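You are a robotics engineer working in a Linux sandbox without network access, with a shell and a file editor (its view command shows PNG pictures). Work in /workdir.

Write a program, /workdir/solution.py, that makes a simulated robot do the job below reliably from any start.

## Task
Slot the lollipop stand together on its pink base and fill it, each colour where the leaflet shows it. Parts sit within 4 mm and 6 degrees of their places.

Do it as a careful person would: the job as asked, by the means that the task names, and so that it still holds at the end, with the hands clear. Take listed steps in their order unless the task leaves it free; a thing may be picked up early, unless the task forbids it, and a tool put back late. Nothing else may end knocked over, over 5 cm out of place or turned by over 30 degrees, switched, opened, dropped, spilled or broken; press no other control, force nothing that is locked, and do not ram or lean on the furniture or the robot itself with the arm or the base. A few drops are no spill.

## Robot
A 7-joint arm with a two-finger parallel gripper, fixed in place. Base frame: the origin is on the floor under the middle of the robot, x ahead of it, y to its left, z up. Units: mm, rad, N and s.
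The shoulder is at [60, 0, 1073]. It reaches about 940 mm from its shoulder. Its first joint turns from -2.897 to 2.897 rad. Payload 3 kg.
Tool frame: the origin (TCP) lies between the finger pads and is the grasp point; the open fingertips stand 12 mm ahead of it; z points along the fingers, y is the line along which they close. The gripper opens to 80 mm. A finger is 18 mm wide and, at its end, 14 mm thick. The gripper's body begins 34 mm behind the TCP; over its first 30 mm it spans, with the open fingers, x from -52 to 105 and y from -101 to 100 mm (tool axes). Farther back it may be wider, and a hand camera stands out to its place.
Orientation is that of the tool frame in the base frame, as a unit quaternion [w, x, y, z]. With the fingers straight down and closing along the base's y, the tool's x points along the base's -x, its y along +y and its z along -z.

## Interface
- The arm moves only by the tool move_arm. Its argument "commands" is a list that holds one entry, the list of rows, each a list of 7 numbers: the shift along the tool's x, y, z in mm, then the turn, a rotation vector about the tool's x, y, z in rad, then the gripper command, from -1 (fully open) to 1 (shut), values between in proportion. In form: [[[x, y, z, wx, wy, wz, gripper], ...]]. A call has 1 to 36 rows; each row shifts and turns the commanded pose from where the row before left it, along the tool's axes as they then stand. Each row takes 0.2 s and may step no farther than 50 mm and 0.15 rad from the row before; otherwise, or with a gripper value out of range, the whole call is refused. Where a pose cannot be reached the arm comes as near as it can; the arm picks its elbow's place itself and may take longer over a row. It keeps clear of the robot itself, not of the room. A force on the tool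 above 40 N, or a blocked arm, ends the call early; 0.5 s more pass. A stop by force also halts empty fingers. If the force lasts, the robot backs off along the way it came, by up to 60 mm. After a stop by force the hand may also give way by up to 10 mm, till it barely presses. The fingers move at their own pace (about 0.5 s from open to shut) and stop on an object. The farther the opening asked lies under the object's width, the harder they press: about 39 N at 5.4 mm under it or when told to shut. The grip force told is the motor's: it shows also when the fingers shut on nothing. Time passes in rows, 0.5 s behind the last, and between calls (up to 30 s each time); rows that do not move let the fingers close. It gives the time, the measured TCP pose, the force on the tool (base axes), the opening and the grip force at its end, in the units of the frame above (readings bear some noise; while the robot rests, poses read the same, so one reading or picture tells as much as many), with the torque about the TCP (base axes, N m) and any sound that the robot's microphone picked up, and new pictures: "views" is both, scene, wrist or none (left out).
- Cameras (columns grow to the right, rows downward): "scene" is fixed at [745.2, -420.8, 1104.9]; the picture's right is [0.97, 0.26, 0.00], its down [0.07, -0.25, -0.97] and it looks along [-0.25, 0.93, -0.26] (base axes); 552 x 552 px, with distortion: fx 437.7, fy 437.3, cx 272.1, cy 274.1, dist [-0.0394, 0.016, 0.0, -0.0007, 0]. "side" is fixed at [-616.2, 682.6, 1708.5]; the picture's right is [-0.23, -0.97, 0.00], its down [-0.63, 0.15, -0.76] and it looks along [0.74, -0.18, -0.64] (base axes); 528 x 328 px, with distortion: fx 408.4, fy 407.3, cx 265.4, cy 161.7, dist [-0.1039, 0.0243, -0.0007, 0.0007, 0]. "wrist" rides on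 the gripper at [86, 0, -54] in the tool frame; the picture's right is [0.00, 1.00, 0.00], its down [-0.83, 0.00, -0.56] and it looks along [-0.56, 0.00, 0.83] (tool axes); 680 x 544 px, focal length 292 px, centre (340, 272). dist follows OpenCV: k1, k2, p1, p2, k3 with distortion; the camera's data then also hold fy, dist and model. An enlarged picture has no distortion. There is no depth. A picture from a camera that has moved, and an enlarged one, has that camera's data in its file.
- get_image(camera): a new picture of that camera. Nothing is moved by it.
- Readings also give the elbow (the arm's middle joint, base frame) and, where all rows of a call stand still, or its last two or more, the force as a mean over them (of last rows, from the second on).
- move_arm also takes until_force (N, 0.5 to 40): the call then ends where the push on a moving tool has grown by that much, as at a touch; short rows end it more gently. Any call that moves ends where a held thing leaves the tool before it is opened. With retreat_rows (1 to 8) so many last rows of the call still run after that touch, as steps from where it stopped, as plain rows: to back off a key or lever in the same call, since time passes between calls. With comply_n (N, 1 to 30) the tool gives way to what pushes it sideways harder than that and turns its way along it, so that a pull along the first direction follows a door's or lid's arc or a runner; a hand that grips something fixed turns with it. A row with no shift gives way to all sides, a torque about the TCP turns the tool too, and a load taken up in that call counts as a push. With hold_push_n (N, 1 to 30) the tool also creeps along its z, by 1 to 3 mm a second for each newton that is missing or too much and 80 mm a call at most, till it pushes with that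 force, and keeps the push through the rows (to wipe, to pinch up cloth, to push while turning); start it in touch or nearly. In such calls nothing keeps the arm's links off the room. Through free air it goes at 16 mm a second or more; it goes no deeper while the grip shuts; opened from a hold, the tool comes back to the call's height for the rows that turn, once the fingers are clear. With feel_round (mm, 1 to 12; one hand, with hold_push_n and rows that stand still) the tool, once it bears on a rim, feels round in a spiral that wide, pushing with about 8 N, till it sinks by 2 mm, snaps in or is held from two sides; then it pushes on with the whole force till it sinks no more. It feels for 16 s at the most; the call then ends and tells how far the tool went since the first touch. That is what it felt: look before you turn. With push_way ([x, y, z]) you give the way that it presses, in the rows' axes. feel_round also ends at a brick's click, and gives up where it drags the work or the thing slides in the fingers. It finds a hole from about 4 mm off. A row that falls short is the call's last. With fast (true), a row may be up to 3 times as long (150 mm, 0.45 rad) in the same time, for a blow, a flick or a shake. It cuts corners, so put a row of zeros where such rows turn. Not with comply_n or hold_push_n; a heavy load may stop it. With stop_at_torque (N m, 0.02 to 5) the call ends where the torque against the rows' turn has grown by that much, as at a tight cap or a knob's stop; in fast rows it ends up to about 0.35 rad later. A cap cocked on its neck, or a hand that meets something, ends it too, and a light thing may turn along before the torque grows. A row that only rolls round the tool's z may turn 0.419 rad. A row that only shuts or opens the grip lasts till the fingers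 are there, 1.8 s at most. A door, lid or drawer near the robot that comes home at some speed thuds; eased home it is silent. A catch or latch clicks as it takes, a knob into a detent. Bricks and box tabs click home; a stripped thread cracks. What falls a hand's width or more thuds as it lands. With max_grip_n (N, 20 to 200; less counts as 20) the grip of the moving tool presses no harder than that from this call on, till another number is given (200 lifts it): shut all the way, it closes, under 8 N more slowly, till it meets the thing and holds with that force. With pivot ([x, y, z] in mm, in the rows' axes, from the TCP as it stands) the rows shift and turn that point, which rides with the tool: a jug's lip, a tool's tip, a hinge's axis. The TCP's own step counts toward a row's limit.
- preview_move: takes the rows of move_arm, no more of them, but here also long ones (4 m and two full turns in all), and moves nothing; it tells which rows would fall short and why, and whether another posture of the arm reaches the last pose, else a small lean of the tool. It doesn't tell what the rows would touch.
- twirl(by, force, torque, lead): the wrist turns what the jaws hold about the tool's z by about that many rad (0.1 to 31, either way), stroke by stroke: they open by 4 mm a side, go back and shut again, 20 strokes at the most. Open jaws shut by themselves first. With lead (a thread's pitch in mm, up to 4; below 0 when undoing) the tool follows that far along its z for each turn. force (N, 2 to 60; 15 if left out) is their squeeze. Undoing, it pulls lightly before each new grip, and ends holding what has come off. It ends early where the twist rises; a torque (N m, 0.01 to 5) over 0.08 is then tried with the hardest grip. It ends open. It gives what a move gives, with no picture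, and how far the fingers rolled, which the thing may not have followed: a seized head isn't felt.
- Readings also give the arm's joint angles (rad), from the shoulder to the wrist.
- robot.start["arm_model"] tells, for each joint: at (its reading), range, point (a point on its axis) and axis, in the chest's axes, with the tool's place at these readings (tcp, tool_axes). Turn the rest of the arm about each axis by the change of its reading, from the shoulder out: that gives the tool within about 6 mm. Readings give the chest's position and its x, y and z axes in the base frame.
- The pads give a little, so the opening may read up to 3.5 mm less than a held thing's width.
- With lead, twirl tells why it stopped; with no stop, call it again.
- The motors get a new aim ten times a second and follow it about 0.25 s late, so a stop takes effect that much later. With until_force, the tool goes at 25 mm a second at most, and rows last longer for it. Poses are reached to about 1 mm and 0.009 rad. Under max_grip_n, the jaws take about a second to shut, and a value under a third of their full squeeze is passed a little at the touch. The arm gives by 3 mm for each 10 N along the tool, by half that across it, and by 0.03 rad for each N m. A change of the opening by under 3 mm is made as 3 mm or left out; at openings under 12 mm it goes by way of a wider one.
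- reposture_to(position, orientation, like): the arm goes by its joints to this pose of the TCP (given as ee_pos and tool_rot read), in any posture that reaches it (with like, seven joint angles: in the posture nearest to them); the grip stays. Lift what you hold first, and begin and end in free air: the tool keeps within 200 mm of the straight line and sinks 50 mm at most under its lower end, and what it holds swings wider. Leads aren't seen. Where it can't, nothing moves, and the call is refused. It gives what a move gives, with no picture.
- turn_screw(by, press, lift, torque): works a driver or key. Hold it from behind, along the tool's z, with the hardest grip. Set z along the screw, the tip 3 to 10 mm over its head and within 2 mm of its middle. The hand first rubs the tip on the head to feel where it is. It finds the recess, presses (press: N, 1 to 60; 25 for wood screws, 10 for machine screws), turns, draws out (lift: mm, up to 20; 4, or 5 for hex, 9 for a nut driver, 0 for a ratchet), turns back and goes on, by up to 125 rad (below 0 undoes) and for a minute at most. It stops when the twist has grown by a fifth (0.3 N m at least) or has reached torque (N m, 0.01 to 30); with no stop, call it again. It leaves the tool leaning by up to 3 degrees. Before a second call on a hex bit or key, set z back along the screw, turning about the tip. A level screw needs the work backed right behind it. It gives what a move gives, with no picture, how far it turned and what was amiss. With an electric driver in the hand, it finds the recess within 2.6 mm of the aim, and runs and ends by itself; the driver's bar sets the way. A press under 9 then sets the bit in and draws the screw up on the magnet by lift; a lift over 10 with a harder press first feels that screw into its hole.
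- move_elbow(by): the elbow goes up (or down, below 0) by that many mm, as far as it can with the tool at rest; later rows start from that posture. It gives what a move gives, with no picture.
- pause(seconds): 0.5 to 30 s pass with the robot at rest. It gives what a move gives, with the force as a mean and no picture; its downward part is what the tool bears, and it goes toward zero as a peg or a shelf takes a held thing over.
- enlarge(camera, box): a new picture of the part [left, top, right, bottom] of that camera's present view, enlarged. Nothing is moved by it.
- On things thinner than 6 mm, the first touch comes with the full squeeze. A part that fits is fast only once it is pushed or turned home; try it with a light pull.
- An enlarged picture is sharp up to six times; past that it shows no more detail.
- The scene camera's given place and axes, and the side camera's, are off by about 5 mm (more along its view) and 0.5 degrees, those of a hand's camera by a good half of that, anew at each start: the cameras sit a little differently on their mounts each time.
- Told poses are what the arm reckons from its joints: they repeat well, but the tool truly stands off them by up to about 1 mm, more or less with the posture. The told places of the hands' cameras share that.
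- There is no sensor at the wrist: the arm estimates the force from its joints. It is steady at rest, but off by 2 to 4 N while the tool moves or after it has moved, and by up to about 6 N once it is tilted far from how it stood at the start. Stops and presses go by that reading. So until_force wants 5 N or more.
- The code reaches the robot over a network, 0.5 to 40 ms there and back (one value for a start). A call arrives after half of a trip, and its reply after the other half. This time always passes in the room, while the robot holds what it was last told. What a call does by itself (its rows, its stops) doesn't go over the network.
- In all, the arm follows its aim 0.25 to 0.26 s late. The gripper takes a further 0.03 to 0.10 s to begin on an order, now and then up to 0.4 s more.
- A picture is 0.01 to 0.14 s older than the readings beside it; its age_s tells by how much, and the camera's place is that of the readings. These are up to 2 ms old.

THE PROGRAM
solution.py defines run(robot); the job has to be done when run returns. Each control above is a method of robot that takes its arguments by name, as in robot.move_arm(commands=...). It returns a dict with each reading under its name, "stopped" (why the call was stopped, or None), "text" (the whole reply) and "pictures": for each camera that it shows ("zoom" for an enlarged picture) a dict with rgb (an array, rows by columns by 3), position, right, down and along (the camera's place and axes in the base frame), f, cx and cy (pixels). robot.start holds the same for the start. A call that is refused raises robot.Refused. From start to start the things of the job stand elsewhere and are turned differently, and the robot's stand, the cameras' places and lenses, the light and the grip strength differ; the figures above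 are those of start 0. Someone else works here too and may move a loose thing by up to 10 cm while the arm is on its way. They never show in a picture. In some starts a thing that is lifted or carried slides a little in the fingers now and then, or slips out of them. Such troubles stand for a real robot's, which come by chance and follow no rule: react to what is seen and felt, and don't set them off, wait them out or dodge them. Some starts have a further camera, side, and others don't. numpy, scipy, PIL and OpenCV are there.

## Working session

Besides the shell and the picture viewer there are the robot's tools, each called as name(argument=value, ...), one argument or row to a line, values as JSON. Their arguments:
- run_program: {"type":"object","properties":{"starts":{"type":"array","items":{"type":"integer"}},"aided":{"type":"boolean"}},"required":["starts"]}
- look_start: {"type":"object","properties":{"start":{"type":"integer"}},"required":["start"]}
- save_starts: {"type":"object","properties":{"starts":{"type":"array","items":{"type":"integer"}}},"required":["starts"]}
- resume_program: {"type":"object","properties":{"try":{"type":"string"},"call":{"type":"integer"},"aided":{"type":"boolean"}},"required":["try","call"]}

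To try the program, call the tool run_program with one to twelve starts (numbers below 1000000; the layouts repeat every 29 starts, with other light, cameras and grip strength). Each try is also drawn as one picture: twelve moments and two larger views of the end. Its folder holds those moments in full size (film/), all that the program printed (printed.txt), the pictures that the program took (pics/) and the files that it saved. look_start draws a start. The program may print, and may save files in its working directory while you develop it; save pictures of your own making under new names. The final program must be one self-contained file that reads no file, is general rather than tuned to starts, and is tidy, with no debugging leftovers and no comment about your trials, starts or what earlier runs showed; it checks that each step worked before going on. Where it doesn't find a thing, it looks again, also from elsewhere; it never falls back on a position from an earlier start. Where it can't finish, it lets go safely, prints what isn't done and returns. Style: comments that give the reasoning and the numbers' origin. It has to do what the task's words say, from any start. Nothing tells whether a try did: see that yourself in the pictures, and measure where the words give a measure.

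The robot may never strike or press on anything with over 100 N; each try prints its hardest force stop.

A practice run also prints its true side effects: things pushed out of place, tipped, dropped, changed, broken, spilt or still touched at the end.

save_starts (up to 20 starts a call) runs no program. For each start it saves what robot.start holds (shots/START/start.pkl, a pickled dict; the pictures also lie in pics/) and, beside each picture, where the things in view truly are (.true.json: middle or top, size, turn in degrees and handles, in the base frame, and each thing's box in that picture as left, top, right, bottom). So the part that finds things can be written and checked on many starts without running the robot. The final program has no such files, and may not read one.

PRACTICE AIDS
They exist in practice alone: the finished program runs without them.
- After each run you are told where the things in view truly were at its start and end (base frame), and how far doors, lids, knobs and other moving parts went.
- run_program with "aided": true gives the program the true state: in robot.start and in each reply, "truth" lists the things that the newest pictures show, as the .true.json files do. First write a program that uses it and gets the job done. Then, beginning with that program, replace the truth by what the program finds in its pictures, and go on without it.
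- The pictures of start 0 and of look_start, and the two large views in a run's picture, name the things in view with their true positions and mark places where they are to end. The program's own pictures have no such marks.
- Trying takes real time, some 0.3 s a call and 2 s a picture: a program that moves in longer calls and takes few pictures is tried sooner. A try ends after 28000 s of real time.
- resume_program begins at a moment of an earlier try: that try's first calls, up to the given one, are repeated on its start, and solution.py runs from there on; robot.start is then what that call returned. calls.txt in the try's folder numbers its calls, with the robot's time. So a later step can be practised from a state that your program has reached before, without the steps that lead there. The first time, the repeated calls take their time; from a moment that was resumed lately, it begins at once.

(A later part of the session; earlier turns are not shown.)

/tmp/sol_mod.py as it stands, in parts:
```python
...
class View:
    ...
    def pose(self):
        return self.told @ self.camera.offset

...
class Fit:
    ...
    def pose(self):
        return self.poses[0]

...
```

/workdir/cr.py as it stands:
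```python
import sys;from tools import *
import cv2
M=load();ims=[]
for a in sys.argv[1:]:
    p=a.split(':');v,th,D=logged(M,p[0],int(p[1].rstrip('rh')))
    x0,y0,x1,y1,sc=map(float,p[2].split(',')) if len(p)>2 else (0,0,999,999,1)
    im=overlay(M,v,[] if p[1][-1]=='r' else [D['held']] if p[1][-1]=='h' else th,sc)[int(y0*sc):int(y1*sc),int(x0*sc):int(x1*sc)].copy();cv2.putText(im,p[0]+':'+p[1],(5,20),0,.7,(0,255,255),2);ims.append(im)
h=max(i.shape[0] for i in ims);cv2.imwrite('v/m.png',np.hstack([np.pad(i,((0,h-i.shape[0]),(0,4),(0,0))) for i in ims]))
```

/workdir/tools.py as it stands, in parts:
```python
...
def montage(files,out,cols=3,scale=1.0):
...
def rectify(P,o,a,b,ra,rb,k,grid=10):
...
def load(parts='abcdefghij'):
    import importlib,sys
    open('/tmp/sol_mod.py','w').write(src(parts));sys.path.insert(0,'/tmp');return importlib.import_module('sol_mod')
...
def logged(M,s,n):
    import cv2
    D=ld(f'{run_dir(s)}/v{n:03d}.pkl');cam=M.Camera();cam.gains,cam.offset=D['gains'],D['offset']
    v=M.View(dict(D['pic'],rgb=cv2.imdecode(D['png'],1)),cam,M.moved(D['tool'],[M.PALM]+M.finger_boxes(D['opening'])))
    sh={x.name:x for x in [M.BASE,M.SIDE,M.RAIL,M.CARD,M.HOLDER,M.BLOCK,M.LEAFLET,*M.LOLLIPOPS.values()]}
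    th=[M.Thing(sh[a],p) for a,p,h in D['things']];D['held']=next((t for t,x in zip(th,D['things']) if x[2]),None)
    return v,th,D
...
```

View /workdir/start0/pics/000_scene.png

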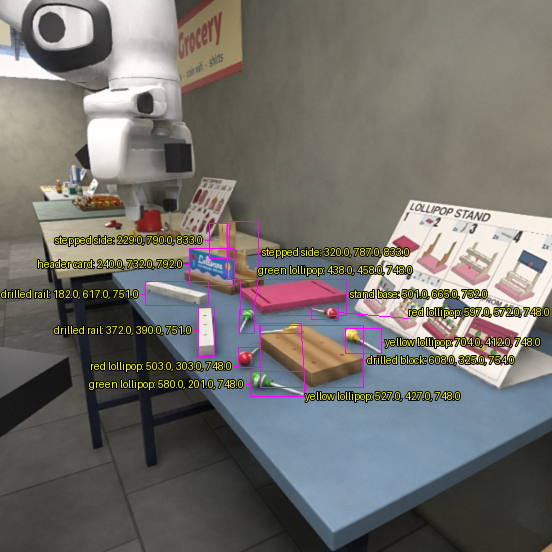

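```bash
cd /workdir && grep -n -i -A12 'TAKE card' runs/024_start8/log.txt | cut -c1-200 | head -40; tail -5 runs/024_start8/log.txt | cut -c1-250; grep -n -i -A16 'TAKE card' runs/024_start7/log.txt | cut -c1-200 | head -30
```

```text
97:  272 c173 TAKE card [165.8 636.9 745.9] cost 0.7 gap 17 rise 50 z [  0.   -0.1 -10. ] cpu 42
98-  281 c179     fit card 1 v [49] sup 1.00 col 0.90 n 116 d [ 0.1 -1.3  0.4] [0.3 0.1 0.1] err [ 2.7 -2.1  0.3] 0
99-  283 c181     fit card 1 v [50] sup 0.93 col 0.92 n 92 d [0.  0.  0.6] [-0.1 -0.3 -0. ] err [ 2.8 -2.1  1. ] 0
100-  288 c185     held card v 51 sup 0.60 first 0.60/38 slid [-1.   0.4  0.8] [-0.3 -0.1  0.1] err [ 1.9 -0.6  0.7] 0 op 2.6
101-  288 c185 SEAT header card
102-  296 c189     held card v 52 sup 0.81 first 0.81/1 slid [-0.1 -0.2 -0. ] [-0.  -0.1  0.1] err [ 0.1 -1.3  0.2] 0 op 2.6
103-  296 c189     stand v [52] share 0.92 n 1236 d [-0.7  1.  -0.4] l[-0.3 -0.  -0. ]t0 r[-0.2  0.  -0. ]t0 f[ 0.2  0.2 -0. ]t0 b[-0.   0.4 -0.1]t0
104-  296 c189   misfit [ 0.  -0.5 59.8] [ 0.  -1.8 60.7]
105-  298 c191     held card v 53 sup 0.80 first 0.80/1 slid [-0.1  0.2 -0. ] [ 0.  -0.1  0. ] err [ 0.2 -1.3  0.7] 0 op 2.6
106-  298 c191     stand v [53] share 0.91 n 1158 d [-0.6  1.2 -0.6] l[-0.2  0.  -0. ]t0 r[-0.1  0.  -0. ]t0 f[ 0.2  0.  -0. ]t0 b[ 0.   0.3 -0. ]t0
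107-  298 c191   misfit [ 0.  -0.6 41.5] [ 0.  -2.5 42.5]
108-  299 c192   hover 0 [ 0.3  0.5 40.6] [ 0.3 -1.4 41.6] F [1.1 0.7 0.9]
109-  304 c193   lower [-0.2  1.2 -0.2] [-0.2 -0.6 -0.3] F [ 0.7 -0.4  8.1]
  532 c377 RELEASE [ 2.2 -0.6 -0.2]
  536 c380     stand v [121] share 0.97 n 850 d [-0.8  1.  -2.3] l[ 0. -0. -0.]t0 r[ 0.2 -0.2 -0. ]t0 f[ 0.4  0.6 -0. ]t0 b[0.3 0.5 0.2]t0
  556 c394     stand v [122, 123, 124] share 0.94 n 2589 d [ 0.4  0.8 -0.6] l[-0.1  0.  -0. ]t0 r[ 0.1  0.  -0. ]t0 f[0.4 0.2 0. ]t0 b[0.4 0.3 0. ]t0
  556 c394 END [('ste', 0), ('ste', 0), ('dri', 0), ('dri', 0), ('hea', 0), ('red', 5), ('yel', 5), ('gre', 4), ('gre', 5), ('red', 5), ('yel', 5)]
  556 c394 PRINT t 556.2 calls 394 pics 124 cpu 58
207:  482 c308 TAKE card [350.  559.  746.9] cost 0.6 gap 17 rise 50 z [  0.   0. -10.] cpu 80
208-  496 c316     fit card 1 v [87] sup 0.82 col 0.93 n 134 d [ 0.1 -2.4 -0. ] [-0.2  0.2 -0. ] err [-0.1 -0.4  0.8] 0
209-  498 c318     fit card 1 v [88] sup 0.90 col 0.99 n 92 d [0.5 0.3 0.5] [ 0.8 -0.1 -0.2] err [ 0.4 -0.1  1.3] 0
210-  503 c322     held card v 89 sup 0.74 first 0.62/38 slid [ 0.9  0.3 -4.3] [ 0.1 -0.5 -0. ] err [-0.1 -0.6  6.1] 0 op 2.5
211-  503 c322 SEAT header card
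212-  515 c328     held card v 90 sup 0.90 first 0.90/1 slid [0.5 0.5 0.1] [ 0.   0.2 -0.1] err [0.2 1.  5.6] 1 op 2.5
213-  515 c328     stand v [90] share 0.89 n 1195 d [ 0.3  0.5 -0.7] l[ 0.1  0.1 -0. ]t0 r[ 0.1  0.  -0. ]t0 f[ 0.5  0.3 -0.1]t0 b[0.  0.1 0. ]t0
214-  515 c328   misfit [-0.8  0.1 59.8] [-0.8  1.3 59.1]
215-  517 c330     held card v 91 sup 0.90 first 0.90/1 slid [0.2 0.1 0.1] [-0.   0.  -0.1] err [-0.5  1.5  5.7] 1 op 2.5
216-  517 c330     stand v [91] share 0.92 n 1095 d [ 0.3  0.6 -0.9] l[ 0.1  0.1 -0. ]t0 r[ 0.   0.1 -0. ]t0 f[ 0.5  0.2 -0.1]t0 b[-0.1  0.1  0. ]t0
217-  517 c330   misfit [-0.9 -0.2 41.1] [-0.9 -0.5 40.3]
218-  519 c332   hover 0 [-0.1 -0.6 40.9] [-0.1 -0.9 40.1] F [-0.5  0.8  0. ]
219-  524 c333    ! move_arm stopped in row 23: TOUCH {} [-0.5, 1.5, 0.1] 2.5
220-  524 c333   lower [0.8 0.1 4.4] [ 0.8 -0.6  6.7] F [-1.4  0.7  0.1]
221-  524 c334     held card v 92 sup 0.92 first 0.92/1 slid [-0.1 -0.4  0.2] [ 0.   0.  -0.1] err [-0.1  1.8  5.4] 0 op 2.5
222-  524 c334     stand v [92] share 0.99 n 979 d [ 0.2  0.3 -0.7] l[ 0.2  0.1 -0. ]t0 r[ 0.4  0.1 -0. ]t0 f[ 0.4  0.1 -0. ]t0 b[0.1 0.  0. ]t0
223-  524 c334   misfit [0.2 0.1 4. ] [ 0.2 -0.5  6.3]
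--
277:  596 c378 TAKE card [348.  559.1 746.9] cost 0.6 gap 17 rise 50 z [  0.3   0.1 -10. ] cpu 89
278-  604 c381     fit card 1 v [105] sup 1.00 col 0.94 n 116 d [ 1.5 -1.8 -0.3] [ 0.3 -1.3 -0. ] err [ 0.  -0.3  0.6] 3
279-  606 c383     fit card 1 v [106] sup 1.00 col 0.98 n 84 d [-0.1  0.3  0.3] [-0. -0.  0.] err [-0.1 -0.   0.8] 3
280-  611 c387     held card v 107 sup 0.74 first 0.74/1 slid [ 1.4  0.8 -2.6] [-1.1 -0.7  0.1] err [ 0.3 -0.4  3.3] 2 op 2.5
281-  611 c387 SEAT header card
282-  623 c393     held card v 108 sup 0.89 first 0.89/1 slid [ 0.4  0.1 -0. ] [0.  0.2 0. ] err [-0.2  1.5  3.3] 1 op 2.5
283-  623 c393     stand v [108] share 0.88 n 1180 d [ 0.4  0.4 -0.8] l[-0.   0.1 -0. ]t0 r[-0.1  0.  -0. ]t0 f[ 0.3  0.3 -0.1]t0 b[-0.2  0.1 -0. ]t0
284-  623 c393   misfit [-0.7  0.5 59.8] [-0.7 -0.1 58.5]
285-  624 c395     held card v 109 sup 0.89 first 0.89/1 slid [ 0.   0.1 -0.1] [-0.  -0.1  0. ] err [0.1 1.5 3.6] 0 op 2.5
286-  624 c395     stand v [109] share 0.92 n 1094 d [ 0.1  0.6 -0.7] l[ 0.1  0.1 -0. ]t0 r[ 0.2  0.1 -0. ]t0 f[ 0.5  0.2 -0.1]t0 b[0.  0.1 0. ]t0
287-  624 c395   misfit [-0.2  0.4 40.4] [-0.2 -0.3 40.4]
288-  624 c395   hover 0 [-0.2  0.4 40.4] [-0.2 -0.3 40.4] F [-0.9  1.3  0.7]
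```

```bash
cd /workdir && python3 cr.py 8:122:0,0,680,544,1 7:89h:200,0,480,544,1 7:91:0,0,680,544,1
```

```text
(no output)
```

View /workdir/v/m.png

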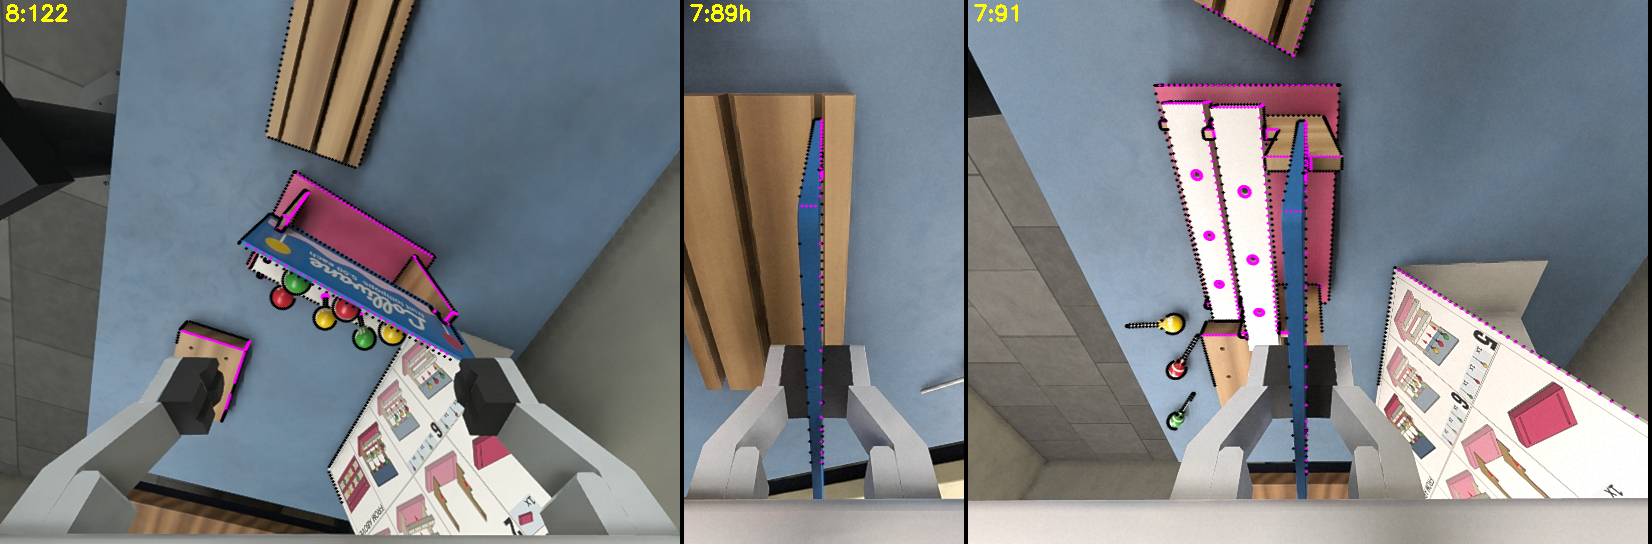

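```bash
cd /workdir && cat > /tmp/r.py <<'E'
import sys;sys.path.insert(0,'/workdir')
from tools import *
import cv2
M=load();ims=[]
for s,n in ((8,122),(8,123),(8,124),(7,20),(7,21),(7,22)):
    v,th,D=logged(M,s,n)
    c=[t for t in th if t.shape is M.CARD]
    if not c: continue
    c=c[0];P=dict(position=v.pose[:3,3],right=v.pose[:3,0],down=v.pose[:3,1],along=v.pose[:3,2],cx=v.centre[0]+.5,cy=v.centre[1]+.5,f=v.focal,rgb=v.raw)
    ims.append(rectify(P,c.pose[:3,3],c.pose[:3,0],c.pose[:3,2],(-120,120),(-10,105),3.5))
montage(ims,'v/m.png',2)
E
python3 /tmp/r.py
```

```text
(no output)
```

View /workdir/v/m.png

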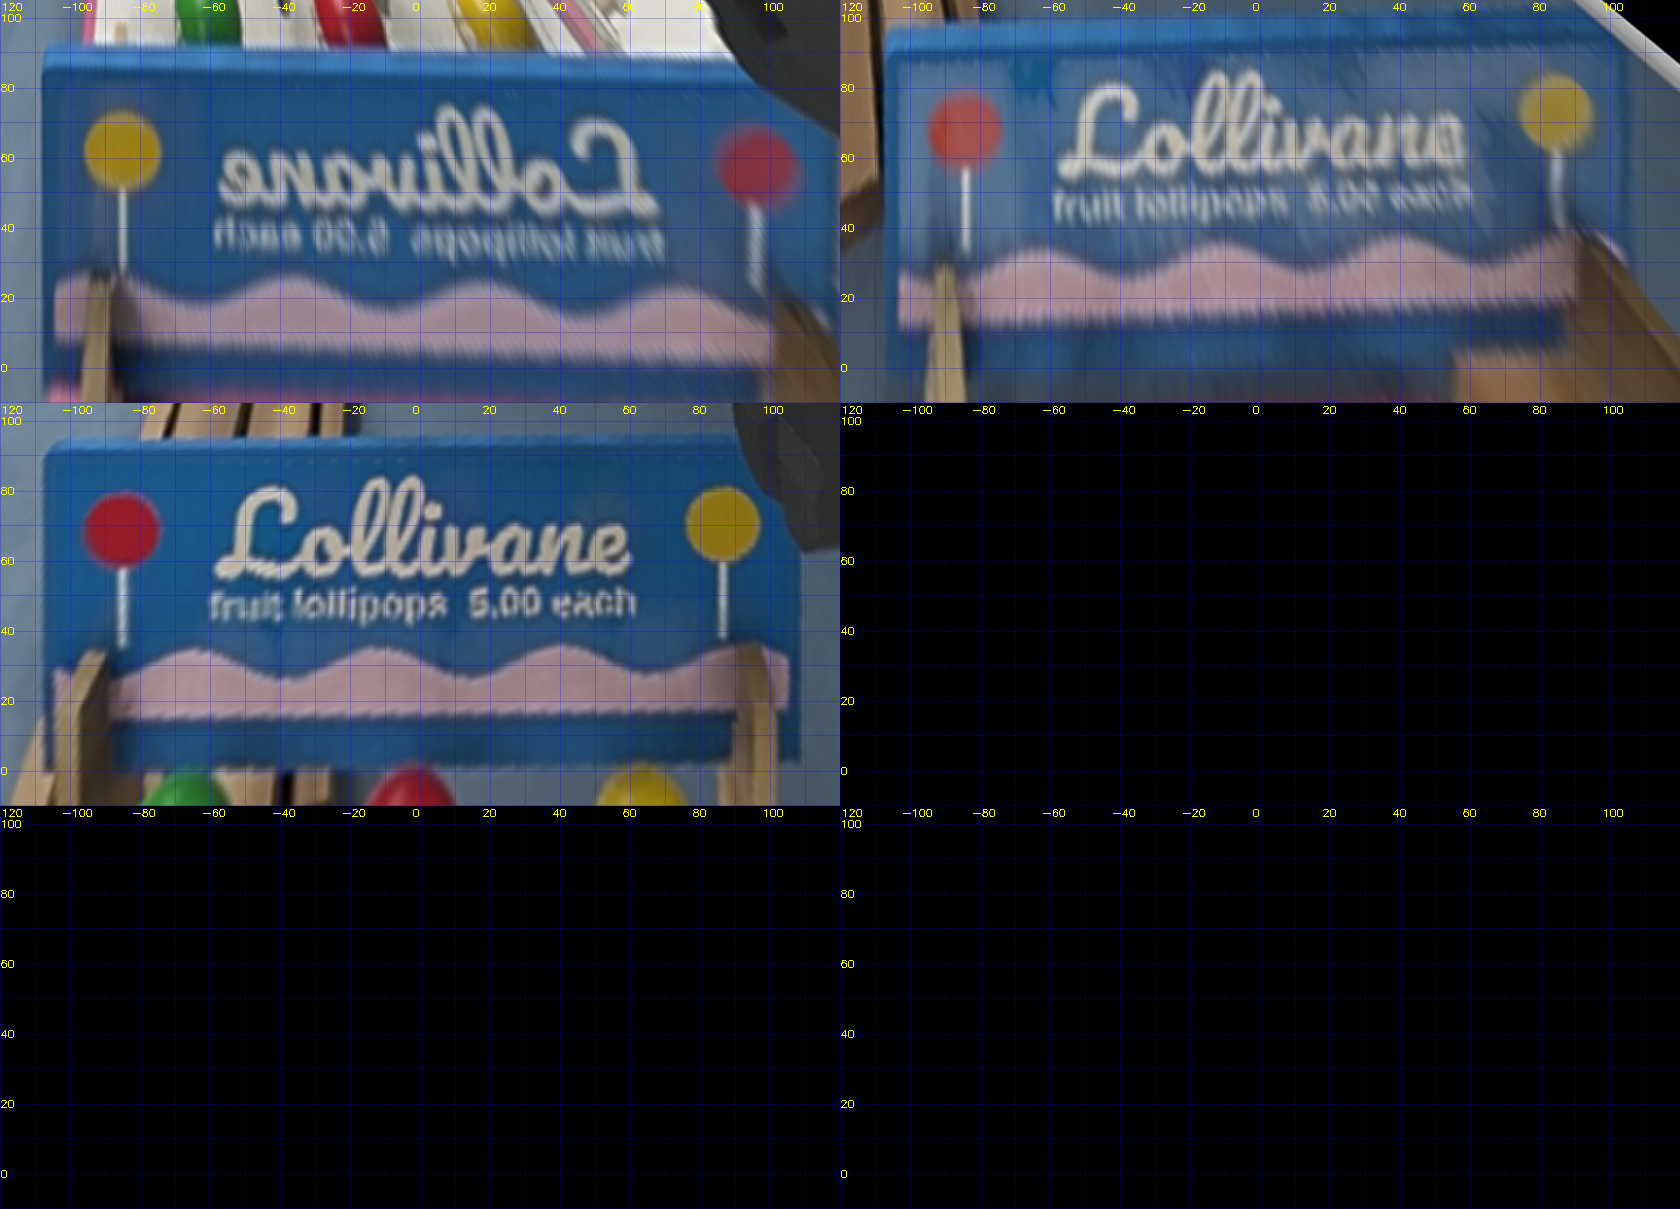

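```bash
cd /workdir && tail -12 runs/024_start4/log.txt | cut -c1-200; echo; tail -12 runs/024_start6/log.txt | cut -c1-200; echo; tail -6 runs/024_start9/log.txt | cut -c1-200
```

```text
  307 c198     fit green  1 v [57] sup 0.67 col 0.98 n 44 d [-0.1  0.  -0.4] [-0.3  0.8  0. ] err [ 0.8 -0.5  0.5] 81
  307 c198     fit green  1 v [57] sup 0.68 col 0.95 n 45 d [-1.1 -0.6  0.9] [-0.3  1.2  0.1] err [ 0.3 -1.1  1.3] 81
  307 c198     fit green  1 v [57] sup 0.67 col 0.98 n 44 d [ 0.4  0.6 -0.4] [-0.3  0.8 -0.2] err [ 0.8 -0.5  0.6] 81
  310 c200     fit green  1 v [58] sup 0.64 col 0.88 n 33 d [ 0.9 -0.3  0.3] [-0.1  0.4 -0.3] err [ 1.7 -0.9  0.7] 81
  310 c200     fit green  1 v [58] sup 0.65 col 0.88 n 33 d [ 0.1  0.3 -0.4] [-0.3  0.9 -0.2] err [ 1.9 -0.6  0.5] 81
  310 c200     fit green  1 v [58] sup 0.63 col 0.89 n 34 d [ 0.3 -1.2  1.2] [-0.5  1.3  0.2] err [ 1.1 -1.7  1.4] 81
  310 c200     fit green  1 v [58] sup 0.64 col 0.89 n 33 d [-0.3  0.6 -0.4] [-0.2  0.7 -0.9] err [ 1.  -1.2  0.6] 81
  314 c205    ! enlarge  {'2.10 times; it has an f, cx and cy of its own': ''} None None
  314 c205     held green  v 60 sup 0.48 first 0.32/44 slid [-3.5  1.8 -2. ] [-3.7 35.1  0.8] err [ 2.2  1.3 21.8] 81 op 25.8
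  314 c205 PRINT Not finished: there is no room for the green lollipop
  314 c205 END [('ste', 0), ('ste', 0), ('dri', 0), ('dri', 0), ('hea', 0), ('yel', 5)]
  314 c205 PRINT t 314.5 calls 205 pics 60 cpu 53

   30 c25  gains [10.  10.  10.2] cam [ 2.1 -0.4 -1.9] table 740.3 ['g', 'r', 'y', 'r', 'y', 'g']
   30 c25  LAY red lollipop
   30 c25  TAKE red lollipop [669.4 389.  754. ] cost 2.2 gap 40 rise 50 z [  0.  -0. -10.] cpu 33
   70 c31      fit red lo 1 v [12] sup 0.88 col 0.76 n 56 d [ 0.6 -1.  -1.2] [-0.8 -0.3 -0.5] err [ 1.4 -1.2 -0.3] 81
   70 c31      fit red lo 1 v [12] sup 0.85 col 0.75 n 56 d [-0.1  0.2 -0.7] [-0.6 -0.2 -0. ] err [ 1.3 -0.9  0.1] 81
   73 c33      fit red lo 1 v [13] sup 0.81 col 0.76 n 60 d [ 0.3 -0.9 -0.7] [-0.1 -0.1 -0. ] err [ 1.7 -1.8 -0.7] 81
   73 c33      fit red lo 1 v [13] sup 0.83 col 0.76 n 60 d [-0.1  0.2 -1.2] [-0.7 -0.3  0. ] err [ 1.5 -1.4 -0.4] 81
   78 c38     ! enlarge  {'3.36 times; it has an f, cx and cy of its own': ''} None None
   78 c38      held red lo v 15 sup 0.63 first 0.47/44 slid [-1.2  0.9 -1.2] [-3.2 35.2  0.8] err [ -2.2   8.3 -16.6] 81 op 25.5
   78 c38  PRINT Not finished: there is no room for the red lollipop
   78 c38  END [('ste', 0), ('ste', 0), ('hea', 0), ('red', 81)]
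   78 c38  PRINT t 77.9 calls 38 pics 15 cpu 36

  292 c157 RELEASE [ 1.  -1.4 -2. ]
  296 c160     stand v [45] share 0.99 n 639 d [-0.1 -0.1 -0.6] l[-0.1 -0.3 -0. ]t0 r[ 3.9 -0.2 -0.1]t4
  296 c160 STRAIGHTEN right side
  296 c160 PRINT Not finished: the right side leans and cannot be reached
  296 c160 END [('ste', 0), ('ste', 4), ('hea', 0)]
  296 c160 PRINT t 295.8 calls 160 pics 45 cpu 89
```

```bash
cd /workdir && python3 cr.py 4:58 4:59h:200,100,480,544,1 4:60h 6:14h:200,100,480,544,1 6:15h:0,0,999,999,0.6
```

```text
(no output)
```

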